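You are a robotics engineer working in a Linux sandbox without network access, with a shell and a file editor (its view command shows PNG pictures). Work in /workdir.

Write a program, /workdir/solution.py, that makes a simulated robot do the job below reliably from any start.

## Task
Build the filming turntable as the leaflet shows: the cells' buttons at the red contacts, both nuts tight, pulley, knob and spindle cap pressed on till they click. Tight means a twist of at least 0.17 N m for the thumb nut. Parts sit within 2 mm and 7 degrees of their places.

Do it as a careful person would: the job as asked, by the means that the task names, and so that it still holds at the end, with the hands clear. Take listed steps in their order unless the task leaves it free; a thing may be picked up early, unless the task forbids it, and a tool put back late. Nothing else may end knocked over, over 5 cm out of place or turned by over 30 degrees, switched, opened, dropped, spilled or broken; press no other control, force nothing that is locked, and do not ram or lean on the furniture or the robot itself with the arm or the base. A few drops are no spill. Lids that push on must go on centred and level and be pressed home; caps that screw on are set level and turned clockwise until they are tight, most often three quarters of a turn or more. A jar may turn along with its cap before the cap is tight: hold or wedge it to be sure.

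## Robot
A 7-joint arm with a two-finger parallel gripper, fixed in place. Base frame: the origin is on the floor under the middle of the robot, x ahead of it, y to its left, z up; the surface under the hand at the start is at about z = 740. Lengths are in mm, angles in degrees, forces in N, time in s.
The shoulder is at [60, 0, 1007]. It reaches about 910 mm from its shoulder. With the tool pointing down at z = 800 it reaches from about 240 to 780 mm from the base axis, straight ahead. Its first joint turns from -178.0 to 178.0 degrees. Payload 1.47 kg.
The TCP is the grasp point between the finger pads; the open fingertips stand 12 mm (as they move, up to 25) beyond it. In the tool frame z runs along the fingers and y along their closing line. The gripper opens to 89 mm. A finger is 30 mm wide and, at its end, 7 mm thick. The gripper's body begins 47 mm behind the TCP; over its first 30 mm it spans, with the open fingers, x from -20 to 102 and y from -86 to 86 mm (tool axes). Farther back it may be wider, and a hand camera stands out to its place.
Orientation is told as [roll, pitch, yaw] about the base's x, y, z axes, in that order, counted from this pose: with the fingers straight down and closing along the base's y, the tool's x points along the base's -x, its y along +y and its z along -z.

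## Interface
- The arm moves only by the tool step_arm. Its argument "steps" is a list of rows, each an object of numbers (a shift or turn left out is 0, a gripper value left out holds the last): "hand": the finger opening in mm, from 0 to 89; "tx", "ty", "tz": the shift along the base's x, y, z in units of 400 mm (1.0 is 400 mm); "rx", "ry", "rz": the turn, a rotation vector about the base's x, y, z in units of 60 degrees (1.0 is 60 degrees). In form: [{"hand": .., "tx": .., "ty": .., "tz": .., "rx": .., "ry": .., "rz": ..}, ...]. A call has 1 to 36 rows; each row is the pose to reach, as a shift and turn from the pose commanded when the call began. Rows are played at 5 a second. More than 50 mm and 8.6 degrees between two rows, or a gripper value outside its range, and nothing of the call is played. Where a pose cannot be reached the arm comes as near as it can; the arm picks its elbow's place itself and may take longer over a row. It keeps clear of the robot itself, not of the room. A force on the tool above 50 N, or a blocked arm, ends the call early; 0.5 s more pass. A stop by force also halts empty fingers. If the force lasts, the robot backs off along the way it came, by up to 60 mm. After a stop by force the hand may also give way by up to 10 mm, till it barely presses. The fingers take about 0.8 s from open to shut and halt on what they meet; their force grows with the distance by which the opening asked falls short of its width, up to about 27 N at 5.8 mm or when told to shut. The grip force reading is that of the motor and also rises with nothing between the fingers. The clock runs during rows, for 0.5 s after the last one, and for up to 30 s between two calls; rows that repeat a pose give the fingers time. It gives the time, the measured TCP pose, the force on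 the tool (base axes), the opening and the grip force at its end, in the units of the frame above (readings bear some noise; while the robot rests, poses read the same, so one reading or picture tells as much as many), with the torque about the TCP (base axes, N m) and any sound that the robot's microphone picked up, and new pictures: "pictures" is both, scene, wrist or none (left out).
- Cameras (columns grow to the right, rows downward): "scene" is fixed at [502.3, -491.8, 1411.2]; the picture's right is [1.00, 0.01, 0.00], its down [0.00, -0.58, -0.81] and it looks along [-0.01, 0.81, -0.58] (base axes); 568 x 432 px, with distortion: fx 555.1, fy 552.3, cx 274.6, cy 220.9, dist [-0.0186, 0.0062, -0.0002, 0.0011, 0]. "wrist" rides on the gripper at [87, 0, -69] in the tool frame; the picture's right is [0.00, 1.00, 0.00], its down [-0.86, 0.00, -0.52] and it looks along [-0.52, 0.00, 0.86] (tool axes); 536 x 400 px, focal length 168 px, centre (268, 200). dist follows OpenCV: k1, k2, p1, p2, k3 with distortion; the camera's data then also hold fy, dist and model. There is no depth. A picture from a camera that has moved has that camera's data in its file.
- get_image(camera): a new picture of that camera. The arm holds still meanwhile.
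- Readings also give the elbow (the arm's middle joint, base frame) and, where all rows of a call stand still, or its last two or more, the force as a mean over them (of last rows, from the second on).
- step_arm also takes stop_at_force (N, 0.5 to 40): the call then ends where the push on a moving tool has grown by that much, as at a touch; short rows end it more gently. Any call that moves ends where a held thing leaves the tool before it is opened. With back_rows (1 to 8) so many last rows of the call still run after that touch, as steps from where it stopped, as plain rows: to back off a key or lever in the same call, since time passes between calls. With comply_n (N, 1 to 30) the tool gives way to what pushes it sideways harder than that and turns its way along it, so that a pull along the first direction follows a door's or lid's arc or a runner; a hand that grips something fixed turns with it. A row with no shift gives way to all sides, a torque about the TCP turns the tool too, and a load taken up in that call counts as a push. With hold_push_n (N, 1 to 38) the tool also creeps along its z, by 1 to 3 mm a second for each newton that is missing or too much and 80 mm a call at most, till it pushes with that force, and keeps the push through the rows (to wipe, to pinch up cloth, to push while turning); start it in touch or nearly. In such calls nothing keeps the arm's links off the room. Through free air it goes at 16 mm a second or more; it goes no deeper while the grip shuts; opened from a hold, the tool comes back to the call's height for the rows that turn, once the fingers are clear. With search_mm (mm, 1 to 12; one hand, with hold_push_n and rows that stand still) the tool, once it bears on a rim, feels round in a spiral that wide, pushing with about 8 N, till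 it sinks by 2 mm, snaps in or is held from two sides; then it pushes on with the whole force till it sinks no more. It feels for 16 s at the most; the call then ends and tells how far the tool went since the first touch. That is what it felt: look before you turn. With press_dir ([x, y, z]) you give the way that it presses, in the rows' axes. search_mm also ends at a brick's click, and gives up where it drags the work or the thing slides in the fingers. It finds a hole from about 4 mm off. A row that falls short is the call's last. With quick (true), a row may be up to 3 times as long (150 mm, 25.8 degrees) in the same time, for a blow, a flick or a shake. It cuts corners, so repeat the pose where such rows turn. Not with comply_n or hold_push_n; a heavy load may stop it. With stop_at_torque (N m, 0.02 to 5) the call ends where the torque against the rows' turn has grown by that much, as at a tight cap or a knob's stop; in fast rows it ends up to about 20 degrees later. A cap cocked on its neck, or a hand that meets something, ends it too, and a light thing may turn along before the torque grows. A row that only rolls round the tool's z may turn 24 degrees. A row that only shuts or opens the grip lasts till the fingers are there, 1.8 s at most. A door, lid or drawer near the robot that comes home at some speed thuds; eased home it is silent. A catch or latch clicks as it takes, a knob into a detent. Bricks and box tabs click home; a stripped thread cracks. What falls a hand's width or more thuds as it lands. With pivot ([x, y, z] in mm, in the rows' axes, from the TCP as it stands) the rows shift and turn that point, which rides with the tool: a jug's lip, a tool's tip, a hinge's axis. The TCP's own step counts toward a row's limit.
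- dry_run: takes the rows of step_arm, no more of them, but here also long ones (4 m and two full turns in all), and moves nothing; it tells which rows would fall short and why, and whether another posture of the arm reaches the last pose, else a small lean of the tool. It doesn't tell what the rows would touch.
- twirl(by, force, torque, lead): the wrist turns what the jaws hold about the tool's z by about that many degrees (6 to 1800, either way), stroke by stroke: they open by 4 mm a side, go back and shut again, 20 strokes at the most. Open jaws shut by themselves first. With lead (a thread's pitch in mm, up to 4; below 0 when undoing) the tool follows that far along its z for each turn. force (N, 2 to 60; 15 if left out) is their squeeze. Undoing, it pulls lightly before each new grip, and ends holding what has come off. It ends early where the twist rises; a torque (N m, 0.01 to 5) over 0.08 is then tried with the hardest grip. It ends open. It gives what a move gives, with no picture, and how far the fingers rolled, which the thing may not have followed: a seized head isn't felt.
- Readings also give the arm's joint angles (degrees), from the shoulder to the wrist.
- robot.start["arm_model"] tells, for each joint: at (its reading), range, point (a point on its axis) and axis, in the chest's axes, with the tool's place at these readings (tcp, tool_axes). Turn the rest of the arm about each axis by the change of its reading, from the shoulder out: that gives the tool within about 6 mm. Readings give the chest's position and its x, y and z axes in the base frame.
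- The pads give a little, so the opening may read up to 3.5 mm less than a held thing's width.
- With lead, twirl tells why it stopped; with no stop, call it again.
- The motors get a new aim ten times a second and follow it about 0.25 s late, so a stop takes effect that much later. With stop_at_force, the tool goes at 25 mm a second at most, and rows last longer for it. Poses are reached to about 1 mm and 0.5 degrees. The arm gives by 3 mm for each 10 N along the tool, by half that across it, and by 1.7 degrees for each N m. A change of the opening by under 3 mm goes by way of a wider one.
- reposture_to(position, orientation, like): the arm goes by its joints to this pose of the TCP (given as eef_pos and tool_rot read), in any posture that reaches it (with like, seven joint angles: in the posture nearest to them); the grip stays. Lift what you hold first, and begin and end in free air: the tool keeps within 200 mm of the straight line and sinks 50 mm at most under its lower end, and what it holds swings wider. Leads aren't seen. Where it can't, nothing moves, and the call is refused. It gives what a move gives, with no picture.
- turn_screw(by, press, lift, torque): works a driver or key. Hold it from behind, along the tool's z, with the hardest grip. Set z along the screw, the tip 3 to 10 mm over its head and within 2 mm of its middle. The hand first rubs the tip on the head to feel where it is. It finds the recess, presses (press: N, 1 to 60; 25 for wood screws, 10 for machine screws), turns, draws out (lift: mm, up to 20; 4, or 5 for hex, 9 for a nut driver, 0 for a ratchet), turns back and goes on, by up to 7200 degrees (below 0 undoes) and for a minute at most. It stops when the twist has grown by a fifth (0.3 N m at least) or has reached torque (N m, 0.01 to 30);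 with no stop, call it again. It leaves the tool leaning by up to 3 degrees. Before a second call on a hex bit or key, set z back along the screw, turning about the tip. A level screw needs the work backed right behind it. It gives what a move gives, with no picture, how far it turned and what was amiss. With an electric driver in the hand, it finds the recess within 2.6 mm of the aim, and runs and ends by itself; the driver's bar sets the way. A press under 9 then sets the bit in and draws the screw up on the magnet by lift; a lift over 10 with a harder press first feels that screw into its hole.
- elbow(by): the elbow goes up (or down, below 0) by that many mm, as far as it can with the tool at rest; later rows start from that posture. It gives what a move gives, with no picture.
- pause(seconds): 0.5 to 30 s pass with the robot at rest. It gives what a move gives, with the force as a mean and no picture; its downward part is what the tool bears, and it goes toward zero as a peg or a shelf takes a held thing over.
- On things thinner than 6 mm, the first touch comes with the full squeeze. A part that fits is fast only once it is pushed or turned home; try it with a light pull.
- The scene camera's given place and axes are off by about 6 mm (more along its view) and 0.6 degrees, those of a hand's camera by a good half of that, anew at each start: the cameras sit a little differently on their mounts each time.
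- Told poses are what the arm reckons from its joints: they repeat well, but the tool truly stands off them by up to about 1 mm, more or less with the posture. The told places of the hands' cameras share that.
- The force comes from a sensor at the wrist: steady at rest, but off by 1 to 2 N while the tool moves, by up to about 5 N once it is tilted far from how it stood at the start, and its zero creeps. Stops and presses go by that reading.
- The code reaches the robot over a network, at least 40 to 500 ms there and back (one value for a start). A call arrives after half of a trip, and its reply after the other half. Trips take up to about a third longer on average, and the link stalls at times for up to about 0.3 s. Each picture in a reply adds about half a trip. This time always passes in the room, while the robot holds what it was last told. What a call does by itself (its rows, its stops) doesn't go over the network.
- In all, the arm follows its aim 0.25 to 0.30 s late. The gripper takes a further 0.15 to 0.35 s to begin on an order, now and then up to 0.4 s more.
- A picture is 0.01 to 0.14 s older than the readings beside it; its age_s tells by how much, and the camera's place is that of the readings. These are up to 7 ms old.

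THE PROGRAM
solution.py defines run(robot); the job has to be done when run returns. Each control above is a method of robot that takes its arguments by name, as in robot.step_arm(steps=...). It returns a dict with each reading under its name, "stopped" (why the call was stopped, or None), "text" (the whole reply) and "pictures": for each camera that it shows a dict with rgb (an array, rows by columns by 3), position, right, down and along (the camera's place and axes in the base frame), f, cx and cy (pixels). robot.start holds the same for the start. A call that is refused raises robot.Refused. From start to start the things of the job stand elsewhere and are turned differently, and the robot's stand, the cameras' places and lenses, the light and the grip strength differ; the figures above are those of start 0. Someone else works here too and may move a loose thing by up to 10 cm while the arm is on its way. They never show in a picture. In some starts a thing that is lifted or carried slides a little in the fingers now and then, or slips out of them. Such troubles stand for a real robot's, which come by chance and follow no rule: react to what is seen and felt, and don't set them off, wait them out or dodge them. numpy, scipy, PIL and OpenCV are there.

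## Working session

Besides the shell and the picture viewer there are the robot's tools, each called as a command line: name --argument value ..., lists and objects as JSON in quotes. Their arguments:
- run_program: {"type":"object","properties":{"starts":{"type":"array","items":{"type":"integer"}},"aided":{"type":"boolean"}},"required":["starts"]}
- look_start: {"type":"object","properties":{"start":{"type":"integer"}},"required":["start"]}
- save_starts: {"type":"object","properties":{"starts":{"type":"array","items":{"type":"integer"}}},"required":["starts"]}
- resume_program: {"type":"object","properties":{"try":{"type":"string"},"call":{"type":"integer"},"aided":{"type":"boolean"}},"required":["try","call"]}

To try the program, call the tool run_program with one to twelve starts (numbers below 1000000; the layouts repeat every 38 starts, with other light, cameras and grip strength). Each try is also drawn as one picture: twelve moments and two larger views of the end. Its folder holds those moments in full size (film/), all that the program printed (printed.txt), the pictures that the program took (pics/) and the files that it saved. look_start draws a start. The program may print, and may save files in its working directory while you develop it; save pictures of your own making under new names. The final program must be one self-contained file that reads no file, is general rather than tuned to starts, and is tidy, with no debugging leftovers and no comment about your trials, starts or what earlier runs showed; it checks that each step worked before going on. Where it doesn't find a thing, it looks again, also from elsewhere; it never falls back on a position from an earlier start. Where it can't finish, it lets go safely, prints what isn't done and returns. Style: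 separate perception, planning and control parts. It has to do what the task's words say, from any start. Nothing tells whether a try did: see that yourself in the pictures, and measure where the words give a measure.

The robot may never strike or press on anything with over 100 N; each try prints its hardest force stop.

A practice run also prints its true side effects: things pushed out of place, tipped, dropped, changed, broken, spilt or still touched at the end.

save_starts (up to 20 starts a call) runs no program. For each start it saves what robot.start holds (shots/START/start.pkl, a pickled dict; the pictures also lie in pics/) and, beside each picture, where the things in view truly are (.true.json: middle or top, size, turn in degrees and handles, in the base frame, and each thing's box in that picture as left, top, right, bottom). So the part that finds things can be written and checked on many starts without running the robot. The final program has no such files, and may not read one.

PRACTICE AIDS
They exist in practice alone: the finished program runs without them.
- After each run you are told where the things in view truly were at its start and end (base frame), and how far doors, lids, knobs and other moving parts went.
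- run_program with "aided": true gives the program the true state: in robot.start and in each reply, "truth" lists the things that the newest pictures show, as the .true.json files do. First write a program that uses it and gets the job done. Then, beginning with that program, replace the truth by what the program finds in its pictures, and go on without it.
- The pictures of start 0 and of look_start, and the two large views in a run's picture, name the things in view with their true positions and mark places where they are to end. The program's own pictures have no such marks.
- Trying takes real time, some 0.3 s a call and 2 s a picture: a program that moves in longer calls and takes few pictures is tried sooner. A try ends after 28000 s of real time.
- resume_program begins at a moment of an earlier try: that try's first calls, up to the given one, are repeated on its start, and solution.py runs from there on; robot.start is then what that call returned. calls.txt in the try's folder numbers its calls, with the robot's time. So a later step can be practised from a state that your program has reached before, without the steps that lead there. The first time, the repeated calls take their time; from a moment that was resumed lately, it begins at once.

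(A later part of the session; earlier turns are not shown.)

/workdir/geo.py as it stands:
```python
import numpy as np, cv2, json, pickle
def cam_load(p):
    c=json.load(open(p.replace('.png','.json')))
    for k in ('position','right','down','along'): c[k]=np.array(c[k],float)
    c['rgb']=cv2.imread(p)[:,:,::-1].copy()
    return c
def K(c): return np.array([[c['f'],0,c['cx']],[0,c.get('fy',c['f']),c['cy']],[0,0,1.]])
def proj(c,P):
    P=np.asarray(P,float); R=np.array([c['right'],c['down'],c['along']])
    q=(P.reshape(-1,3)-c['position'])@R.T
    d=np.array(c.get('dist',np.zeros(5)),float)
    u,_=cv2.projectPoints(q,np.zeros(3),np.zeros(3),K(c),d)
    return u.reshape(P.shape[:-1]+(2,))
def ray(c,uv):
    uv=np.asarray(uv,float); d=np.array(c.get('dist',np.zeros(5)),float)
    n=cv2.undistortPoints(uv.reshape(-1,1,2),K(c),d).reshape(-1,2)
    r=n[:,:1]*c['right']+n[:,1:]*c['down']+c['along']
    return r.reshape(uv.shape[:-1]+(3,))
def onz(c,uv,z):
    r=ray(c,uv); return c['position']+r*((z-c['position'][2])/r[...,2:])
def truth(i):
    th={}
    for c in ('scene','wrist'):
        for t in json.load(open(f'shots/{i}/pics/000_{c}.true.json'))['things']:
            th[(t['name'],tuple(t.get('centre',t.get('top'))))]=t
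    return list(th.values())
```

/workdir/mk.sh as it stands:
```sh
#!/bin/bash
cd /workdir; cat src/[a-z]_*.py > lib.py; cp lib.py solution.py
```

```bash
cd /workdir; cat src/d_see.py
```

```text
# ======================================================================================================================
# Perception
# ======================================================================================================================

DAZZLING = 5.25                      # brass that is brighter than this loses its colour
ASLANT, FALLEN = 3.5, 35.0           # tilts beyond which a thing has to be set down level, or stood up, before it is fitted
CHROMA = np.float32([(1, 0), (-0.5, 0.866), (-0.5, -0.866)])  # from log red, green and blue
FAINT = 0.012                        # an edge this steep (per pixel) counts half


@dataclass(eq=False)
class Thing:
    """One thing of a kind, where it was last seen."""
    kind: Kind
    pose: np.ndarray
    score: float = 0.0
    berth: float = 0.0               # how much farther than usual the hand keeps away from it

    @property
    def position(self):
        return self.pose[:3, 3]

    def solids(self):
        return [solid.placed(self.pose) for solid in self.kind.solids]


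def sample(image, pixels):
    """The image's values at these pixels, and nothing outside it."""
    flat = np.asarray(pixels, np.float32).reshape(-1, 2)
    padded = np.concatenate([flat, np.zeros((1024 - len(flat) % 1024, 2), np.float32)]).reshape(-1, 1024, 2)
    values = cv2.remap(image, padded, None, cv2.INTER_LINEAR).reshape((-1,) + image.shape[2:])
    return values[:len(flat)].reshape(pixels.shape[:-1] + image.shape[2:])


def grain(tones):
    """Each pixel's edge direction as a doubled angle (cos, sin), with a length that nears 1 at any clear edge."""
    gx, gy = (cv2.Sobel(tones, cv2.CV_32F, *order, scale=1 / 8)[..., :3] for order in ((1, 0), (0, 1)))
    xx, yy, xy = (gx * gx).sum(-1), (gy * gy).sum(-1), (gx * gy).sum(-1)
    return np.stack([xx - yy, 2 * xy], -1) / (xx + yy + FAINT ** 2)[..., None]


def glints(brightness, chroma):
    """How much brighter each pixel's middle is than all round it, on grey or on wood, at the best of a few sizes."""
    soft, best = cv2.GaussianBlur(brightness, (0, 0), 0.7), 0.0
    for radius in (4, 5.5, 8, 11):
        reach = int(radius * 1.3) + 1
        off = np.hypot(*np.mgrid[-reach:reach + 1, -reach:reach + 1])
        middle, rim = np.uint8(off <= radius / 2), np.uint8(np.abs(off - 1.15 * radius) <= 0.6)
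        best = np.maximum(best, cv2.dilate(soft, middle) - cv2.dilate(soft, rim))
    around, wood = cv2.GaussianBlur(chroma, (0, 0), 3), direction(WOOD[0])[:2]
    return best * np.exp(-(norm(around - np.maximum(around @ wood, 0)[..., None] * wood) / 0.15) ** 2)


def doubled(normals):
    return np.stack([normals[..., 0] ** 2 - normals[..., 1] ** 2, 2 * normals[..., 0] * normals[..., 1]], -1)


def likeness(tones, colour):
    """From 0 to 1: how well tones (brightness, two chroma axes and glint) show a colour."""
    hue, tolerance, saturation = colour
    strength = np.clip(norm(tones[..., 1:3]) / saturation, 0, 1)
    if hue is None:
        return (1 - strength ** 2) * (np.clip(tones[..., 3] / 0.3, 0, 1) if colour is GLINT else 1)
    match = strength * np.exp(-(wrap(heading(tones[..., 1:3]) - hue) / (1.5 * tolerance)) ** 4).astype(np.float32)
    return np.maximum(match, np.clip((tones[..., 0] - DAZZLING) * 6, 0, 0.8)) if colour is BRASS else match


def commonest(chroma):
    bins = np.arange(-0.4, 0.401, 0.01)
    counts = ndimage.gaussian_filter(np.histogram2d(*chroma.reshape(-1, 2).T, bins=(bins, bins))[0], 1.5)
    return bins[list(np.unravel_index(counts.argmax(), counts.shape))] + 0.005


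def tones_of(rgb, casts):
    """Log brightness, chroma and glint. The colour cast that the grey table shows is added to the list and taken out."""
    logs = np.log(cv2.GaussianBlur(np.asarray(rgb, np.float32), (0, 0), 0.6) + 20)
    casts.append(commonest(logs[:240:2, ::2] @ CHROMA))
    white = np.float32(np.median(casts, 0) @ np.linalg.pinv(CHROMA))
    brightness, chroma = logs.mean(-1), np.minimum(logs - white, np.log(255 + 20) - white.max()) @ CHROMA
    return np.dstack([brightness, chroma, glints(brightness, chroma)]).astype(np.float32)


def told_place(picture):
    return frame(np.column_stack([picture[axis] for axis in ('right', 'down', 'along')]), picture['position'])


class View:
    """A picture of the hand camera. All views share `mount`, the correction of its told place, and its colour `casts`."""

    def __init__(self, picture, tool, width, mount, casts):
        self.told, self.tool, self.width, self.mount = told_place(picture), tool, width, mount
        self.focal, self.centre = picture['f'], np.array([picture['cx'], picture['cy']])
        self.tones = tones_of(picture['rgb'], casts)
        self.free = self.past_hand()
        self.grain = grain(self.tones) * self.free[..., None]

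    @property
    def pose(self):
        return self.told @ self.mount

    def past_hand(self):
        """1 where the picture shows the room, 0 on the hand and along the border."""
        free = np.zeros(self.tones.shape[:2], np.uint8)
        free[2:-78, 2:-2] = 1
        for box in finger_boxes(self.width):
            corners = self.project(apply(self.tool, list(itertools.product(*box.T))))
            cv2.fillConvexPoly(free, cv2.convexHull(np.round(corners).astype(np.int32)), 0)
        return cv2.erode(free, np.ones((5, 5), np.uint8)).astype(np.float32)

    def project(self, points, pose=None):
        local = apply(inverse(self.pose if pose is None else pose), points)
        return local[..., :2] * (self.focal / np.maximum(local[..., 2:], 5.0)) + self.centre

    def shows(self, points):
        return sample(self.free, self.project(points)) > 0.99

    def outline(self, kind, pose, others=()):
        """The kind's edges that this view shows at that pose: their points in its frame and normals in the picture."""
        eye = self.pose[:3, 3]
        points, tangents = kind.outline(apply(inverse(pose), eye))
        placed = apply(pose, points)
        run = self.project(apply(pose, points + tangents)) - self.project(placed)
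        shown = self.shows(placed) & ~hidden(others, eye, placed) & (norm(run) > 0.3 * self.focal / norm(placed - eye))
        return points[shown], unit(run[shown]) @ [[0, 1], [-1, 0]]

    def match(self, kind, pose, window, others=()):
        """Finds the steepest edge within a window of pixels across each edge of the drawing."""
        points, normals = self.outline(kind, pose, others)
        pixels = self.project(apply(pose, points))
        offsets = np.arange(-window - 0.5, window + 0.51, 0.25)
        profile = sample(self.tones, pixels[:, None] + normals[:, None] * offsets[:, None])
        steep = norm(profile[:, 4:, :3] - profile[:, :-4, :3])
        offsets = offsets[2:-2]
        peaks = (steep[:, 1:-1] >= steep[:, :-2]) & (steep[:, 1:-1] > steep[:, 2:])
        worth = peaks * np.sqrt(steep[:, 1:-1]) * np.exp(-0.7 * (offsets[1:-1] / window) ** 2)
        best, each = worth.argmax(1) + 1, np.arange(len(points))
        before, top, after = (steep[each, best + k] for k in (-1, 0, 1))
        offset = offsets[best] + 0.125 * (before - after) / np.minimum(before - 2 * top + after, -1e-6)
        found = peaks.any(1) & (top > 2 * FAINT)
        weight = np.sqrt(top / (top + 8 * FAINT))
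        return points[found], (pixels + normals * offset[:, None])[found], (normals * weight[:, None])[found]


def nudge(pose, values):
    """Shifts a pose and turns it about its own origin; takes one set of six values or many."""
    values = np.asarray(values, float)
    poses = np.tile(pose, values.shape[:-1] + (1, 1))
    poses[..., :3, :3] = Rotation.from_rotvec(values[..., 3:], degrees=True).as_matrix() @ pose[:3, :3]
    poses[..., :3, 3] += values[..., :3]
    return poses


def rate(kind, poses, views, others=()):
    """How well the pictures bear out each of some neighbouring poses: (edges, paint), both 1 at best."""
    edges, paint = np.zeros((2, len(poses))), np.zeros((len(kind.paint), 2, len(poses)))
    turned, placed = poses[:, :3, :3].transpose(0, 2, 1), poses[:, None, :3, 3]
    for view in views:
        points, normals = view.outline(kind, poses[0], others)
        step = 1 + len(points) // 200
        weight = 1e4 / norm(poses[0, :3, 3] - view.pose[:3, 3]) ** 2
        found = sample(view.grain, view.project(points[::step] @ turned + placed))
        edges[0] += weight * step * (found * doubled(normals[::step])).sum((1, 2))
        edges[1] += weight * len(points)
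        for total, (colour, spots) in zip(paint, kind.paint):
            first = apply(poses[0], spots)
            spots = spots[view.shows(first) & ~hidden(others, view.pose[:3, 3], first)]
            total[0] += weight * likeness(sample(view.tones, view.project(spots @ turned + placed)), colour).sum(1)
            total[1] += weight * len(spots)
    return edges[0] / (edges[1] + 1), (paint[:, 0] / (paint[:, 1] + 0.1)).mean(0)


def merit(edges, paint):
    return edges * (0.3 + 0.7 * paint) + 0.3 * (paint - 1)


def assess(kind, pose, views, others=()):
    return Thing(kind, pose, merit(*rate(kind, pose[None], views, others))[0])


def search(kind, pose, views, spread, others=(), rounds=5, count=300):
    """Closes in on the best pose within about that spread (three shifts and three turns) by sampling."""
    chance, spread = np.random.default_rng(0), np.array(spread, float)
    for _ in range(rounds):
        values = chance.uniform(-1, 1, (count, 6)) * spread
        values[0] = 0
        best = values[np.argsort(-merit(*rate(kind, nudge(pose, values), views, others)))[:6]]
        pose, spread = nudge(pose, best[0]), np.clip(2 * np.abs(best - best[0]).mean(0), 0.4 * spread, 0.8 * spread)
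    return pose


def misfit(view, camera, pose, match):
    points, pixels, normals = match
    return ((view.project(apply(pose, points), camera) - pixels) * normals).sum(1)


def fit(kind, pose, views, spread, others=(), windows=(2.5, 1.5, 1.2)):
    """Lays the drawing's edges on the pictures' to a fraction of a pixel, moving it only where spread allows."""
    free = np.array(spread) > 0
    axes = np.diag(np.array(spread, float))[free]
    for window in windows:
        matches = [view.match(kind, pose, window, others) for view in views]

        def errors(x):
            trial = nudge(pose, x @ axes)
            return np.concatenate([misfit(view, view.pose, trial, match) for view, match in zip(views, matches)]
                                  + [0.3 * x])

        pose = nudge(pose, least_squares(errors, np.zeros(len(axes)), loss='cauchy', f_scale=window / 4).x @ axes)
    return pose


def calibrate(start, views):
    """Finds the camera's true mount and the base's pose together, from views at several places and turns of the wrist.

    The base's height has to be right in the pose to start from."""
    mount, pose = views[0].mount, start
    seen = [fit(BASE, search(BASE, pose, [view], (12, 12, 12, 0, 0, 3), rounds=8), [view], (3, 3, 3, 0, 0, 1))
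            for view in views]
    trust = np.array([3.0, 3.0, 7.0, 0.5, 0.5, 0.5])
    axes = np.eye(6)[[0, 1, 5]]
    x = np.zeros(9)
    for window in (2.0, 2.0, 1.5, 1.2):
        matches = [view.match(BASE, at, window) for view, at in zip(views, seen)]

        def errors(x):
            trial, camera = nudge(start, x[6:] @ axes), nudge(np.eye(4), x[:6])
            return np.concatenate([misfit(view, view.told @ camera, trial, match)
                                   for view, match in zip(views, matches)] + [np.tile(0.3 * x[:6] / trust, 10)])

        x = least_squares(errors, least_squares(errors, x, loss='soft_l1').x, loss='cauchy', f_scale=window / 4).x
        mount[:], pose = nudge(np.eye(4), x[:6]), nudge(start, x[6:] @ axes)
        seen = [pose] * len(views)
    return assess(BASE, pose, views)


class Chart:
    """The views, seen from straight above on level planes and averaged, for finding things anywhere on the table."""

    def __init__(self, views, table, middle, half):
        self.views, self.table, self.corner, self.half = views, table, middle[:2] - half, half
        self.layers = {}

    def flatten(self, height, cell):
        """The spectrum of the edge directions on a plane at this height over the table, and the mean tones there."""
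        size = cv2.getOptimalDFTSize(int(2 * self.half / cell))
        sums, weights = np.zeros((size, size, 6), np.float32), np.full((size, size, 1), 0.15, np.float32)
        for view in self.views:
            eye = view.pose[:3, 3]
            low, high = (np.clip(((eye[:2] - self.corner) / cell).astype(int) + by, 0, size) for by in (-240, 240))
            if (high > low).all():
                points = np.stack(np.meshgrid(*map(np.arange, low, high), 0), -1)[:, :, 0] * cell
                points += np.append(self.corner, self.table + height)
                pixels = view.project(points).astype(np.float32)
                weight = (sample(view.free, pixels) * (250 / norm(points - eye)).astype(np.float32) ** 3)[..., None]
                flat, window = sample(view.tones, pixels), np.s_[low[1]:high[1], low[0]:high[0]]
                sums[window] += np.dstack([grain(flat), flat]) * weight
                weights[window] += weight
        return cv2.dft(sums[..., :2] / weights), (sums[..., 2:] / weights).astype(np.float16)

    def layer(self, *key):
        self.layers[key] = self.layers.pop(key, None) or self.flatten(*key)
        if len(self.layers) > 6:
            del self.layers[next(iter(self.layers))]
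        return self.layers[key]

    def correlate(self, height, cell, points, normals):
        """The spectrum of how well a level plane bears out some edges, for each shift of them."""
        spectrum = self.layer(height, cell)[0]
        template = np.zeros_like(spectrum)
        np.add.at(template, tuple(np.round(points[:, 1::-1] / cell).astype(int).T), doubled(normals))
        return cv2.mulSpectrums(spectrum, cv2.dft(template), 0, conjB=True)

    def places(self, kind, count, extra_rests=()):
        """The likeliest poses of a kind, lying level."""
        cell = 3.0 if kind.radius > 40 else 1.5
        points, tangents = kind.outline(Z * 1e5)
        levels = np.round(points[:, 2] / 2) * 2
        common = [level for level in np.unique(levels) if np.mean(levels == level) > 0.08 and level < 60]
        colour, spots = kind.paint[0]
        best, yaws, rests = -np.inf, 0, 0
        for rest in kind.rests + extra_rests:
            paint = likeness(self.layer(rest + round(spots[0, 2] / 2) * 2, cell)[1].astype(np.float32), colour)
            paint = cv2.GaussianBlur(paint, (0, 0), (0.5 + norm(spots[:, :2]).mean() / 1.5) / cell)
            for yaw in np.arange(0, kind.symmetry or 1, np.degrees(2 * cell / kind.radius), np.float32):
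                rim, normals = apply(turn(Z * yaw), points), apply(turn(Z * (yaw + 90)), tangents)
                total = sum(self.correlate(rest + level, cell, rim[levels == level], normals[levels == level])
                            for level in common)
                score = merit(cv2.idft(total, flags=cv2.DFT_SCALE)[..., 0] / int(np.isin(levels, common).sum()), paint)
                best, yaws, rests = (np.where(score > best, *pair) for pair in ((score, best), (yaw, yaws), (rest, rests)))
        peaks = np.argwhere(best == ndimage.maximum_filter(best, int(min(kind.radius, 25) * 1.5 / cell)))
        peaks = map(tuple, peaks[np.argsort(-best[tuple(peaks.T)])[:count]])
        return [upright(*self.corner + cell * np.array(at[::-1]), self.table + rests[at], yaws[at]) for at in peaks]


def solids_of(things, near=None, within=np.inf):
    return [solid for thing in things if near is None or apart(thing.pose, near) < within + thing.kind.radius
            for solid in thing.solids()]


def overlap(thing, others):
    """The share of a thing that lies inside other things."""
    middle = Z * thing.kind.height / 2
    points = apply(thing.pose, np.concatenate([middle + share * (thing.kind.edges[::7, 0] - middle) for share in (0.3, 0.7)]))
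    inside = np.zeros(len(points), bool)
    for solid in solids_of(others, thing.pose, thing.kind.radius):
        if len(solid.planes):
            inside |= (points @ solid.planes[:, :3].T < solid.planes[:, 3]).all(1)
    return inside.mean()


def nearest(views, pose, count=4):
    showing = [view for view in views if view.shows(apply(pose, dots(6, 8))).mean() > 0.5]
    return sorted(showing, key=lambda view: norm(view.pose[:3, 3] - pose[:3, 3]))[:count]


def exposure(kind, pose, views, others):
    """The share of a thing's outline that other things and the hand leave in view."""
    whole = sum(len(kind.outline(apply(inverse(pose), view.pose[:3, 3]))[0]) for view in views)
    return sum(len(view.outline(kind, pose, others)[0]) for view in views) / max(whole, 1)


def on_table(place, radius, views, others):
    """Whether the grey table or known things lie round a place, and not the floor beyond the table's edge."""
    points = place + np.vstack([dots(radius + by, 0) for by in (12, 30)])
    return np.mean([(norm(sample(view.tones, view.project(points))[:, 1:3]) < 0.13) | hidden(others, view.pose[:3, 3], points)
                    for view in views]) > 0.5


def floor_under(pose, things):
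    """The height over the table of the base's plate or the tray's board, if one of them is under this pose."""
    for thing in things:
        if thing.kind in (BASE, TRAY):
            slab = thing.kind.solids[0].edges[:, 0]
            if (np.abs(apply(inverse(thing.pose), pose[:3, 3])[:2]) < slab.max(0)[:2]).all():
                return slab[:, 2].max()
    return 0.0


def laid(kind, attitudes, place):
    """Poses of a kind, so turned, with its middle above a place and its lowest point level with it."""
    offsets = attitudes[..., :3, 2] * kind.height / 2
    offsets[..., 2] = (attitudes[..., 2, :3] @ kind.edges[:, 0].T).min(-1)
    return moved(attitudes, place - offsets - attitudes[..., :3, 3])


def tumbles(kind):
    """The ways in which a kind may lie on a level floor after a fall."""
    rolls = range(0, kind.symmetry or 1, 30)
    ways = [turn(Y * tilt) @ turn(Z * roll) for tilt in (0, 180) for roll in rolls]
    ways += [turn(Z * yaw) @ turn(Y * 90) @ turn(Z * roll) for yaw in range(0, 360, 30) for roll in rolls[::3]]
    return ways if kind in TUMBLING else []


def right_way_up(kind, pose, guess, views, others):
    """The pose of a plain cylinder or its reverse, whichever has the bore where one is seen."""
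    likely = unit(guess[:3, 2] + 1.2 * Z)

    def evidence(way):
        facing = [view for view in views if unit(way[:3, 3] - view.pose[:3, 3]) @ way[:3, 2] > 0.35]
        return rate(BORES[kind], way[None], facing, others)[0][0] + 0.18 * way[:3, 2] @ likely

    return max([pose, pose @ shift(z=kind.height) @ turn(X * 180)], key=evidence)


def locate(kind, guess, views, things, table, doubt=4.0, upset=False):
    """The best pose of a kind near a guess: at rest on what is under it, or else higher up.

    The board may also lie aslant, and so may a thing that is upset; a squat one even on its side or its head."""
    others = solids_of(things, guess, kind.radius + 40)
    yaw = min(10.0, np.degrees(2 * doubt / kind.radius)) if kind.symmetry else 0.0
    lean = 6.0 * (kind is BOARD or upset and kind not in (CELL, BALL))
    count = int(np.clip(6 * doubt ** 2, 100, 600))
    floor = floor_under(guess, things)
    rest = min((floor, max(floor, kind.rests[0])), key=lambda height: abs(table + height - guess[2, 3]))
    place = np.append(apply(guess, Z * kind.height / 2)[:2], table + rest)

    def best(poses, spread):
        pose = max(poses, key=lambda each: assess(kind, each, views, others).score)
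        return assess(kind, fit(kind, pose, views, spread, others), views, others)

    poses = [search(kind, upright(*place, yaw_of(guess)), views, (doubt, doubt, 0, 0, 0, yaw), others, 4, count)]
    thing = best(poses, (2, 2, 0, 0, 0, yaw / 2))
    poses = [search(kind, laid(kind, way, place), views, (8, 8, 0, 0, 0, 15), others, 5, 200) for way in tumbles(kind) * upset]
    if poses:
        thing = max(thing, best(poses, (2, 2, 0, 0, 0, 5)), key=lambda each: each.score + 0.03 * (each is thing))
    poses = [search(kind, guess, views, (doubt, doubt, 4, 0, 0, yaw), others, 4, count)]
    if lean:
        starts = [poses[0] @ turn(Z * angle) for angle in range(0, kind.symmetry or 1, 45)] + [thing.pose] * upset
        poses += [search(kind, moved(start, Z * 4), views, (8, 8, 8, 25, 25, 25), others, 7) for start in starts]
    free = best(poses, (2, 2, 2, lean, lean, yaw / 2))
    if tilt_of(free.pose) < (ASLANT if kind.radius > 20 else 12):
        free.pose = upright(*free.position, yaw_of(free.pose))
    aloft = tilt_of(free.pose) > 0.1 or free.position[2] > table + floor - 2 and abs(free.position[2] - table - rest) > 3.5
    if aloft and free.score > thing.score + (0.08 if kind in TUMBLING and upset else 0.04):
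        thing = free
    if upset and kind in BORES:
        thing.pose = right_way_up(kind, thing.pose, guess, views, others)
    thing.score *= min(1.0, 0.3 + 0.35 * len(views)) * min(1.0, exposure(kind, thing.pose, views, others) / 0.4)
    return thing


def discover(chart, kind, count, things, refuted=(), upset=False, lenience=1.0, extra_rests=()):
    """Up to count things of a kind that the chart shows and that are neither known nor refuted."""
    leaflets = [inverse(thing.pose) for thing in things if thing.kind is LEAFLET]
    tried = []
    for pose in chart.places(kind, count + 40, extra_rests):
        views, others = nearest(chart.views, pose), solids_of(things, pose, kind.radius + 60)
        printed = any(abs(x) < 215 and y > 0 for x, y, _ in (apply(leaflet, pose[:3, 3]) for leaflet in leaflets))
        false = any(thing.kind is kind and apart(thing.pose, pose) < 8 for thing in refuted)
        if (views and not (printed or false) and len(tried) < count + 3 + 2 * upset
                and overlap(Thing(kind, pose), things) < 0.5 and exposure(kind, pose, views, others) > 0.25
                and on_table(np.append(pose[:2, 3], chart.table), kind.radius, views, others)):
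            tried.append(locate(kind, pose, views, things, chart.table, upset=upset))
    found = []
    for thing in sorted(tried, key=lambda each: -each.score):
        if len(found) < count and thing.score > kind.least * lenience and overlap(thing, things + found) < 0.25:
            found.append(thing)
    return found


def slide_between(kind, held, before, after):
    """How a held thing has slid down and swung between two views, as a motion in the tool frame."""
    pose = fit(kind, before.tool @ held, [before], (1, 1, 1, 0, 0, 0))
    points, pixels, normals = before.match(kind, pose, 1.5)
    offsets = pixels - before.project(apply(pose, points))
    points, normals = apply(inverse(before.tool) @ pose, points), doubled(normals)
    pivot, down = shift(held[0, 3], 0, fingertip(after.width) - 4), -after.tool[2, :3]
    swings = range(-30, 31, 2) if kind in (CELL, COVER, BOARD) else [0]
    slides, swings = (each.ravel() for each in np.meshgrid(np.append(0, np.arange(0.75, 12, 0.25)), swings))
    motions = np.array([moved(pivot @ turn(Y * swing) @ inverse(pivot), down * slide) for slide, swing in zip(slides, swings)])
    found = sample(after.grain, np.array([after.project(apply(after.tool @ motion, points)) for motion in motions]) + offsets)
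    scores = (found * normals).sum((1, 2)) / (norm(normals).sum() + 1e-6)
    best = np.argmax(scores - (0.08 + 0.008 * slides) * (slides != 0) - (0.1 + 0.003 * np.abs(swings)) * (swings != 0))
    log('  slide', slides[best], swings[best], round(scores[best], 2), 'still', scores[(slides == 0) & (swings == 0)], 'best', slides[scores.argmax()], swings[scores.argmax()], round(scores.max(), 2))  #DEV
    return motions[best] if scores[best] > 0.3 else np.eye(4)


def squared(pose, view):
    """The held motor's pose, turned about its shaft till its near flat runs along the lines that the view shows there."""
    flat = MOTOR_FLAT * np.sign(apply(inverse(pose), view.pose[:3, 3])[0])
    grid = np.stack(np.meshgrid(flat, np.linspace(-7, 7, 25), np.arange(-1.5, 17.5, 0.25)), -1)[:, 0]

    def straightness(each):
        tones = sample(view.tones, view.project(apply(each, grid)))[..., :3]
        steps = tones[:, 2:] - tones[:, :-2]
        return (steps.mean(0) ** 2).sum() / ((steps ** 2).mean(0).sum() + 1e-6)

    return max((pose @ turn(Z * yaw) for yaw in np.arange(-12, 12.1, 0.5)), key=straightness)


def discover_leaflet(chart, base):
    """The leaflet, which leans back somewhere behind the base, or None."""
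    tried = []
    for pose in chart.places(LEAFLET, 60):
        outward = direction(azimuth(base.position))
        pose = pose if pose[:3, 1] @ outward > 0 else pose @ turn(Z * 180)
        x, y, _ = apply(inverse(pose), base.position)
        if abs(x) < 300 and -300 < y < -72 and pose[:3, 1] @ outward > 0.7 and len(tried) < 4:
            pose = search(LEAFLET, pose, chart.views, (50, 3, 0, 0, 0, 1), rounds=6)
            tried.append(assess(LEAFLET, fit(LEAFLET, pose, chart.views, (3, 3, 0, 0, 0, 1)), chart.views))
    return max(tried, key=lambda each: each.score, default=None)
```

```bash
cd /workdir; cat src/e_reach.py src/g_arm.py src/a_zdev.py; cat tmp/m2.py; cat tmp/sm.sh; cat exp.py
```

```text
# ======================================================================================================================
# Planning: reach
# ======================================================================================================================

SHOULDER = np.array([60.0, 0.0, 1007.0])
ARM_SPAN = 644.5                     # shoulder to wrist, a little short of the stretched arm
WRIST_BACK, WRIST_ASIDE = 247.0, 76.0
NEAREST = 255.0                      # the robot's own body keeps the tool this far from its axis
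TWIST_LIMIT = 155.0                  # of the last joint, counted from the camera facing away from the shoulder
FINGERS_DOWN = turn(Y * 180)


def azimuth(position):
    return heading(position - SHOULDER)


def stance(pose):
    """A tool pose as numbers that can be blended: distance, azimuth, height, outward and sideways lean, twist."""
    position, along = pose[:3, 3], pose[:3, 2]
    bearing = azimuth(position)
    axis = unit(np.cross(-Z, along)) * np.degrees(np.arccos(np.clip(-along[2], -1, 1)))
    twist = wrap(yaw_of(turn(-axis) @ pose) - bearing)
    return np.array([norm((position - SHOULDER)[:2]), bearing, position[2],
                     -axis @ direction(bearing + 90), axis @ direction(bearing), twist])


def pose_of(distance, bearing, height, outward=0.0, sideways=0.0, twist=0.0):
    lean = turn(sideways * direction(bearing) - outward * direction(bearing + 90))
    position = SHOULDER * [1, 1, 0] + distance * direction(bearing) + Z * height
    return moved(lean @ turn(Z * (bearing + twist + 180)) @ FINGERS_DOWN, position)


def wrist_of(poses):
    """Where the wrist's joint stands at these tool poses, and the way from it to the tool's axis."""
    along = poses[..., :3, 2]
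    flange = poses[..., :3, 3] - WRIST_BACK * along
    aside = unit(flange - SHOULDER - ((flange - SHOULDER) * along).sum(-1, keepdims=True) * along)
    return flange - WRIST_ASIDE * aside, aside


def reachable(poses):
    """Which of these tool poses the arm reaches, short of its full stretch, its body and its last joint's ends."""
    wrist, aside = wrist_of(poses)
    twist = np.degrees(np.arccos(np.clip((aside * poses[..., :3, 0]).sum(-1), -1, 1)))
    inner = np.min([norm((poses @ point)[..., :2]) for point in ((0, 0, 0, 1), (107, 0, -70, 1), (0, 0, -250, 1))], 0)
    return (norm(wrist - SHOULDER) < ARM_SPAN) & (twist < TWIST_LIMIT) & (inner > NEAREST)


def blend(start, end, step=30.0, angle=7.5):
    """Poses from one to another that swing round the shoulder and keep the last joint off its ends."""
    first, last = stance(start), stance(end)
    change = last - first
    change[1] = wrap(change[1])
    length = norm(np.array([change[0], np.radians(change[1]) * max(first[0], last[0]), change[2]]))
    turning = norm(change[3:5]) + abs(change[1] + change[5]) + np.radians(abs(change[1])) * norm(last[3:5])
    count = int(max(1, np.ceil(length / step), np.ceil(turning / angle)))
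    return [pose_of(*(first + change * k / count)) for k in range(1, count)] + [end]


def line(start, end, step=30.0, angle=7.5):
    """Poses along the straight line from one to another."""
    way, swing = end[:3, 3] - start[:3, 3], turn_between(start, end)
    count = int(max(1, np.ceil(norm(way) / step), np.ceil(norm(swing) / angle)))
    return [frame((turn(swing * k / count) @ start)[:3, :3], start[:3, 3] + way * k / count)
            for k in range(1, count + 1)]


# ======================================================================================================================
# Control
# ======================================================================================================================

class Arm:
    """Plays poses on the robot and keeps its latest readings. `aim` is the pose that the robot was last told."""

    def __init__(self, robot):
        self.robot = robot
        self.mount, self.casts = np.eye(4), []
        self.sounds = []
        self.read(robot.start)
        self.aim = self.pose
        self.camera = inverse(self.pose) @ told_place(robot.start['pictures']['wrist'])

    def read(self, reply):
        self.reply = reply
        rotation = Rotation.from_euler('xyz', reply['tool_rot'], degrees=True).as_matrix()
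        self.pose = frame(rotation @ FINGERS_DOWN[:3, :3], reply['eef_pos'])
        self.width, self.squeeze = reply['gripper_width'], reply['grip_force']
        self.force = np.array(reply['ft_force'])
        self.torque = np.array(reply['torque'])
        self.stopped = reply['stopped']
        self.truth = reply.get('truth') or []  #DEV
        self.calls = getattr(self, 'calls', -1) + 1  #DEV
        self.shots = getattr(self, 'shots', -1) + ('wrist' in (reply.get('pictures') or {}))  #DEV
        self.sounds += re.findall(r'snap|click|pop|crack', ' '.join(re.findall(r'heard:.*', reply['text'])))
        log('    ', reply['time'], 'P%d' % self.shots * ('wrist' in (reply.get('pictures') or {})), self.pose[:3, 3], 'w', self.width, reply['grip_force'], 'F', self.force, 'T', self.torque, (self.stopped or '')[:70], *re.findall(r'(?im)^.*(?:heard|reach|went).*$', reply['text']))  #DEV

    def call(self, control, **arguments):
        try:
            self.read(getattr(self.robot, control)(**arguments))
        except self.robot.Refused as refusal:
            raise Trouble(f'the robot refused a move: {refusal}') from refusal

    def view(self):
        return View(self.reply['pictures']['wrist'], self.pose, self.width, self.mount, self.casts)

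    def rows(self, poses, hands):
        rows = []
        for pose, hand in zip(poses, hands if isinstance(hands, list) else [hands] * len(poses)):
            values = np.concatenate([(pose[:3, 3] - self.aim[:3, 3]) / 400, turn_between(self.aim, pose) / 60])
            rows.append(dict(zip(('tx', 'ty', 'tz', 'rx', 'ry', 'rz'), values.tolist())))
            if hand is not None:
                rows[-1]['hand'] = float(np.clip(hand, 0, OPEN))
        return rows

    def play(self, poses, hands=None, **options):
        """One call of step_arm. Where it did not play out, the aim is worked out from the reading."""
        self.call('step_arm', steps=self.rows(poses, hands), **options)
        if self.stopped and "on the row's line" in self.stopped:
            path = np.array([pose for a, b in zip([self.aim] + poses, poses) for pose in line(a, b, 0.1, 0.3)])
            self.aim = path[np.argmin(norm(path[:, :3, 3] - self.pose[:3, 3]) + 50 * norm(path[:, :3, 0] - self.pose[:3, 0]))]
        elif self.stopped or 'out of reach' in self.reply['text']:
            self.aim = self.pose
        else:
            self.aim = poses[-1]

    def follow(self, poses, hand=None, look=False):
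        """Plays any number of poses through free air; returns the view from the last if asked to look."""
        poses = poses + poses[-1:] * 2
        while poses:
            count = 1
            while count < min(len(poses), 36) and norm(turn_between(self.aim, poses[count])) < 160:
                count += 1
            now, poses = poses[:count], poses[count:]
            self.play(now, hand, **({'pictures': 'wrist'} if look and not poses else {}))
            if self.stopped:
                raise Trouble('the arm was ' + self.stopped)
            miss = norm(self.pose[:3, 3] - now[-1][:3, 3])
            if miss > 25:
                raise Trouble('the arm fell short of a pose')
        if miss > 1.8:
            log('  resync', miss)  #DEV
            self.aim = self.pose
        return self.view() if look else None

    def feel(self, goal, force, step):
        """Goes straight to a pose in rows of that step, unless it is pushed back by that force; says whether it was."""
        poses = line(self.aim, goal, max(step, norm(goal[:3, 3] - self.aim[:3, 3]) / 34))
        self.play(poses + poses[-1:], stop_at_force=force)
        return bool(self.stopped)

    def rise(self, by):
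        self.follow(line(self.aim, within_reach(raised(self.aim, by)), 7.0))

    def grip(self, hand, **options):
        self.play([self.aim] * 2, hand, **options)

    def search(self, force, width):
        """Feels round for the way down and pushes on, then takes the push off again."""
        self.play([self.aim] * 5, hold_push_n=force, search_mm=width, press_dir=[0, 0, -1])
        if not self.stopped:
            self.play(line(self.aim, raised(self.aim, 0.6 * max(self.force[2], 0)), 3.0))
        self.aim = self.pose

    def unwind(self):
        """Turns the last joint away from its ends."""
        self.follow(line(self.aim, self.aim @ turn(Z * -0.3 * self.reply['joint angles'][6])))

    def raise_elbow(self):
        """Brings the elbow back over the line from the shoulder to the wrist if it has drifted aside."""
        side = direction(azimuth(apply(self.pose, -Z * WRIST_BACK)) + 90)
        if abs((self.reply['elbow'] - SHOULDER) @ side) > 70:
            self.call('elbow', by=150)
import pickle  #DEV
np.set_printoptions(precision=2, suppress=True, linewidth=200)  #DEV
LOG = open('log.txt', 'a')  #DEV
def log(*a): print(*[round(float(x), 2) if isinstance(x, (float, np.floating)) else x for x in a], file=LOG, flush=True)  #DEV
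def dump(b): pickle.dump(dict(table=b.bench.table, mount=b.arm.mount, base=b.bench.base.pose, fixtures=[(t.kind.name, t.pose, t.score) for t in b.bench.fixtures], loose=[(t.kind.name, t.pose, t.score) for t in b.bench.loose], filled=[[k for k, s in enumerate(SEATS) if s is f][0] for f in b.bench.filled], ground=b.bench.ground, time=b.arm.reply['time']), open('state%02d.pkl' % len(b.bench.filled), 'wb'))  #DEV
def truth_of(arm, name, pose):  #DEV
    for t in arm.truth:  #DEV
        if name.split()[-1] in t['name'] and norm(np.array(t['centre']) - pose[:3, 3]) < 45: log('  TRUTH', t['name'], apply(inverse(pose), t['centre']), 'yaw', round(wrap(t['yaw'] - yaw_of(pose))), 'tilt', t['tilt'])  #DEV
import sys,resource,importlib.util,os; sys.path.insert(0,'.')
from tmp.c1 import *
import geo,lib
rss=lambda: resource.getrusage(resource.RUSAGE_SELF).ru_maxrss//1024
class A: pass
def bench_of(run):
    L=open(f'runs/{run}/log.txt').read()
    m=re.search(r'^table ([\d.]+) base \[(.*?)\] (\S+)',L,re.M); table=float(m[1]); pos=[float(x) for x in m[2].split()]
    n=9 if int(run[:3])>=20 else 7
    mount=np.eye(4); V=run_views(run,mount,n+10)
    cache=f'runs/{run}/cal.pkl'
    if os.path.exists(cache): mount[:],pose=pickle.load(open(cache,'rb'))
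    else:
        pose=calibrate(upright(*pos[:2],table,float(m[3])),[V[k] for k in list(range(2,n))+[1]]).pose; pickle.dump((mount,pose),open(cache,'wb'))
    b=Bench(A()); b.table=table; b.base=Thing(BASE,pose); tour=[V[k] for k in range(n,n+10)]; b.tour=lambda *a:tour
    return b
if __name__=='__main__':
  for run in sys.argv[1:]:
    try: b=bench_of(run)
    except Exception as ex: print(run,'skip',repr(ex)[:50]); continue
    t=time.process_time(); b.survey(); t=time.process_time()-t
    lay=int(run.split('start')[1])%38; T=geo.truth(lay); bad=[]
    for x in T:
        k=NAMES.get(x['name']) or next((k for k in KIT if k.name.split()[-1] in x['name']),None)
        if k in KIT and 'centre' in x:
            if not any(l.kind is k and norm(l.position[:2]-x['centre'][:2])<5 for l in b.loose): bad.append(k.name)
    print(run,'t %.0f'%t,'rss',rss(),'n',len(b.loose),[(f.kind.name[:5],round(float(f.score),2)) for f in b.fixtures],'unmatched truth',bad,'low',[(l.kind.name,round(float(l.score),2)) for l in b.loose if l.score<.5],'missing',[k.name for k in KIT if b.missing(k)],flush=True)
#!/bin/bash
# one-line-per-part summary of unusual events
for r in "$@"; do echo "### $r $(grep -m1 '^table' /workdir/runs/$r/log.txt | cut -c1-12) grip $(grep -m1 -B1 gripped /workdir/runs/$r/log.txt | grep -o 'w [0-9.]* [0-9.]*' | cut -d' ' -f3)"
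python - "$r" <<'PY'
import sys,re
cur='';ev=[];strokes=[]
def flush():
    global ev,strokes
    if strokes:
        ev.append('N%d:'%strokes[-1][0]+','.join('%d%s'%(b-a,'s' if s else '') for t,a,b,s in strokes[-4:])+' stops%d'%sum(s for *_,s in strokes))
    if ev: print(' ',cur,'|',' ; '.join(ev))
    ev=[];strokes=[]
nd=0
for l in open(f'/workdir/runs/{sys.argv[1]}/log.txt'):
    if l.startswith('     '):
        if 'out of reach' in l or 'force on the tool' in l and 'asked' not in l and 'as much' not in l: ev.append('RAW '+l.split(']')[-1].strip()[:90])
        if 'crack' in l: ev.append('CRACK')
        continue
    l=re.sub(r' +',' ',l.replace('np.float64','').replace('array','')).strip()
    if l.startswith('=='): flush(); cur=l[3:]; nd=0
    elif l.startswith('stroke '): p=l.split(); strokes.append((float(p[1]),float(p[2]),float(p[3]),'stopped' in l))
    elif l.startswith(('!!','LOST','move aside','peck','not there','gone','righting','regain')): ev.append(l[:130].replace('the arm was stopped in','').replace('; the commanded pose is now the measured one',''))
    elif l.startswith('draw'): ev.append('draw')
    elif l.startswith('stage'): ev.append(l[:10])
    elif l.startswith('slide') and l.split()[1:3]!=['0.0','0']: ev.append(l[:42])
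    elif l.startswith('depth'):
        v=[float(x) for x in l[l.index('[')+1:l.index(']')].split()]
        exp={'cell':(0,6),'thumb':(6,),'ball':(4,),'spindle':(0,1.5),'platter':(0.5,)}.get(cur.split()[0],(0,))
        if min(abs(v[2]-e) for e in exp)>1.3 or max(abs(v[0]),abs(v[1]))>1.3: ev.append('d%s%s'%(v,'S'*('snap' in l)))
    elif l.startswith('examined'):
        v=[float(x) for x in l[l.index('[')+1:l.index(']')].split()]; p=l.split()
        if float(p[-1])<.85*float(p[-3]) or float(p[-3])<.45: ev.append('ex%s %s/%s'%(v,p[-3],p[-1]))
flush()
PY
done
"""usage: exp.py RUN STATE script  -> solution.py = lib + restore(robot) + script"""
import sys,base64,subprocess
subprocess.run('./mk.sh')
run,state,script=sys.argv[1:4]
blob=base64.b64encode(open(f'runs/{run}/state{int(state):02d}.pkl','rb').read()).decode()
lib=open('lib.py').read()
open('solution.py','w').write(lib+f'''

import base64
ST=pickle.loads(base64.b64decode("{blob}"))
'''+open('tmp/restore.py').read()+open(script).read())
```

```bash
cd /workdir; export OMP_NUM_THREADS=1 OPENBLAS_NUM_THREADS=1; ./mk.sh; (python tmp/m2.py 027_start169 027_start153 027_start154 > tmp/m2b.txt 2>&1 &) ; python tmp/m2.py 027_start158 027_start159 027_start165 > tmp/m2c.txt 2>&1; sleep 10; cat tmp/m2b.txt tmp/m2c.txt; python - <<'E'
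import geo
for l in (17,1,2,6,7,13):
    print(l,[(x['name'],x.get('centre'),x.get('size'),x.get('yaw')) for x in geo.truth(l) if any(s in x['name'] for s in ('box','tin','bit','torch','wax'))])
E
```

```text
027_start169 t 68 rss 323 n 19 [('leafl', 0.86), ('tray', 0.64), ('box o', 0.78), ('torch', 0.86), ('wax t', 0.8)] unmatched truth [] low [('ball', 0.5), ('ball', 0.42), ('ball', 0.35)] missing []
027_start153 t 66 rss 324 n 19 [('leafl', 0.84), ('tray', 0.62), ('box o', 0.8), ('torch', 0.85)] unmatched truth [] low [('ball', 0.46), ('ball', 0.42)] missing []
027_start154 t 69 rss 345 n 19 [('leafl', 0.83), ('tray', 0.63), ('box o', 0.79), ('torch', 0.85), ('wax t', 0.79)] unmatched truth [] low [('ball', 0.5), ('ball', 0.32), ('ball', 0.29)] missing []
027_start158 t 62 rss 323 n 19 [('leafl', 0.82), ('tray', 0.53), ('box o', 0.75), ('torch', 0.78), ('wax t', 0.76)] unmatched truth [] low [('thumb nut', 0.42), ('motor', 0.45), ('ball', 0.45), ('ball', 0.37), ('ball', 0.33)] missing []
027_start159 t 64 rss 331 n 19 [('leafl', 0.86), ('tray', 0.63), ('box o', 0.78), ('torch', 0.85), ('wax t', 0.76)] unmatched truth [] low [('motor', 0.49), ('ball', 0.49), ('ball', 0.49), ('ball', 0.39)] missing []
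027_start165 t 74 rss 331 n 19 [('leafl', 0.84), ('tray', 0.62), ('box o', 0.86), ('torch', 0.84), ('wax t', 0.78)] unmatched truth [] low [] missing []
17 []
1 []
2 []
6 []
7 []
13 []
```

```bash
cd /workdir; ls runs | tail -20; grep -n -A22 '^== motor' runs/027_start180/log.txt | cut -c1-220 | head -60; grep -n -A22 '^== motor' runs/027_start175/log.txt | cut -c1-220 | head -60
```

```text
023_start139
023_start146
023_start148
023_start150
024_start134
025_start134
026_start150
027_start153
027_start154
027_start158
027_start159
027_start165
027_start168
027_start169
027_start171
027_start175
027_start179
027_start180
027_start183
028_start180
412:== motor 691.0 call 231
413-     694.7 P68 [230.1 389.9 818.7] w 88.7 0.0 F [ 0.5  0.5 -0.1] T [-0.08  0.08  0.02] 
414-     696.9 P69 [165.8 412.  818.7] w 88.7 0.1 F [ 0.6  0.5 -0.1] T [-0.08  0.1   0.01] 
415-  seen drive wheel [139.25 477.72 740.3 ] [0.26 0.26 0.  ] 0.9 0
416-  seen motor [225.52 483.47 740.3 ] [-0.04  0.74  0.  ] 0.65 0
417-  plan 4.66 [519.68  70.83 772.46   0.     0.   -15.64] [603.38  46.5  782.46  -0.    -0.    85.97] [-9.   -0.   32.16] 24.8
418-     700.5 P70 [231.  490.1 800.2] w 46.4 0.0 F [0.5 0.6 0.1] T [-0.09  0.08  0.01] 
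419-  last look 0.66 0.32
420-  TRUTH small motor [ 0.12  0.71 -0.8 ] yaw -3 tilt 0
421-     702.1  [231.1 491.1 799.9] w 32.5 0.1 F [0.2 0.6 0. ] T [-0.08  0.04  0.01] 
422-     705.5  [230.9 490.5 772.5] w 32.5 0.1 F [0.5 0.5 0.1] T [-0.08  0.09  0.02] 
423-     707.0 P71 [230.9 490.5 772.8] w 24.8 28.3 F [0.2 0.5 0.4] T [-0.06  0.05  0.02] 
424-  gripped [ 0.24 -0.52  0.35] width 24.8 24.8
425-     709.0  [231.2 490.5 792.4] w 24.8 28.5 F [ 0.7  0.5 -0.4] T [-0.08  0.11  0.01] 
426-     714.2 P72 [475.6 437.6 824. ] w 24.8 28.0 F [ 0.1  0.9 -0.4] T [-0.13  0.02  0.02] 
427-  slide 0.0 0 0.27 still [0.27] best 8.25 0 0.3
428-  TRUTH small motor [-0.46 -0.32 -0.97] yaw -4 tilt 0
429-  shows base [0.74 0.96] [0.14 0.17 0.  ]
430-  squared -3.0
431-  base [ 0.13 -0.    0.  ] -0.05 [0.65 0.67 0.76]
432-     717.4  [476.6 437.3 811.7] w 24.8 28.1 F [ 0.6  0.6 -0.4] T [-0.09  0.11  0.01] stopped in row 6: the force on the tool changed by as much as was aske
433-!! trouble the motor met something above its seat call 240
434-     719.9  [475.8 436.8 841.9] w 24.8 28.0 F [ 0.7  0.5 -0.1] T [-0.08  0.1   0.01] 
381:== motor 655.7 call 212
382-     659.6 P75 [395.   40.3 819.5] w 88.8 0.0 F [-0.5 -0.4 -0.1] T [ 0.06 -0.09  0.02] 
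383-     661.6 P76 [380.3 106.2 819.8] w 88.8 0.0 F [-0.5 -0.7 -0.3] T [ 0.1  -0.09  0.03] 
384-  seen motor [472.54  93.2  741.3 ] [-0.41  0.1   0.  ] 0.58 0
385-  plan 6.68 [427.93  12.69 773.46  -0.     0.    -3.13] [527.97  53.18 783.46   0.     0.    81.88] [-5.   -0.   32.16] 24.8
386-     664.9 P77 [477.1  93.6 801.1] w 46.7 0.1 F [-0.7 -0.5 -0.2] T [ 0.08 -0.12  0.03] 
387-  last look 0.68 0.37
388-  TRUTH small motor [-0.62 -0.26 -1.8 ] yaw 180 tilt 0
389-     666.3  [477.2  93.6 801.8] w 32.7 0.1 F [-0.5 -0.7 -0.2] T [ 0.1  -0.08  0.01] 
390-     669.5  [477.6  94.1 773.4] w 32.7 0.2 F [-0.7 -0.3 -0.1] T [ 0.04 -0.13  0.03] 
391-     671.0 P78 [477.6  94.1 773.5] w 24.8 27.9 F [-0.9 -0.2  0.1] T [ 0.04 -0.14  0.03] 
392-  gripped [-0.09 -0.19  0.04] width 24.8 24.8
393-     672.7  [477.5  93.7 793.2] w 24.8 28.2 F [-0.8 -0.6 -0.8] T [ 0.08 -0.14  0.03] 
394-     678.5 P79 [376.7 422.2 825. ] w 24.8 28.1 F [-0.7 -0.6 -0.3] T [ 0.08 -0.11  0.03] 
395-  slide 0.0 0 0.56 still [0.56] best 0.0 0 0.56
396-  TRUTH small motor [ 0.56  1.31 -1.32] yaw 179 tilt 1
397-  shows base [0.81 0.96] [ 0.34 -0.08  0.  ]
398-  squared 0.0
399-  base [ 0.27 -0.27  0.04] -0.21 [0.71 0.74 0.75]
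400-     681.7  [376.6 421.6 805.6] w 24.8 28.1 F [-1.3 -1.3  0.9] T [ 0.06 -0.19  0.01] stopped in row 7: the force on the tool changed by as much as was aske
401-!! trouble the motor met something above its seat call 221
402-     684.2  [376.2 421.5 835.5] w 24.8 27.9 F [-0.7 -0.2 -0.5] T [ 0.03 -0.12  0.02] 
403-     688.3 P80 [289.4 338.9 804.3] w 24.8 28.0 F [-1.  -0.5 -0.3] T [ 0.09 -0.15  0.03] 
```

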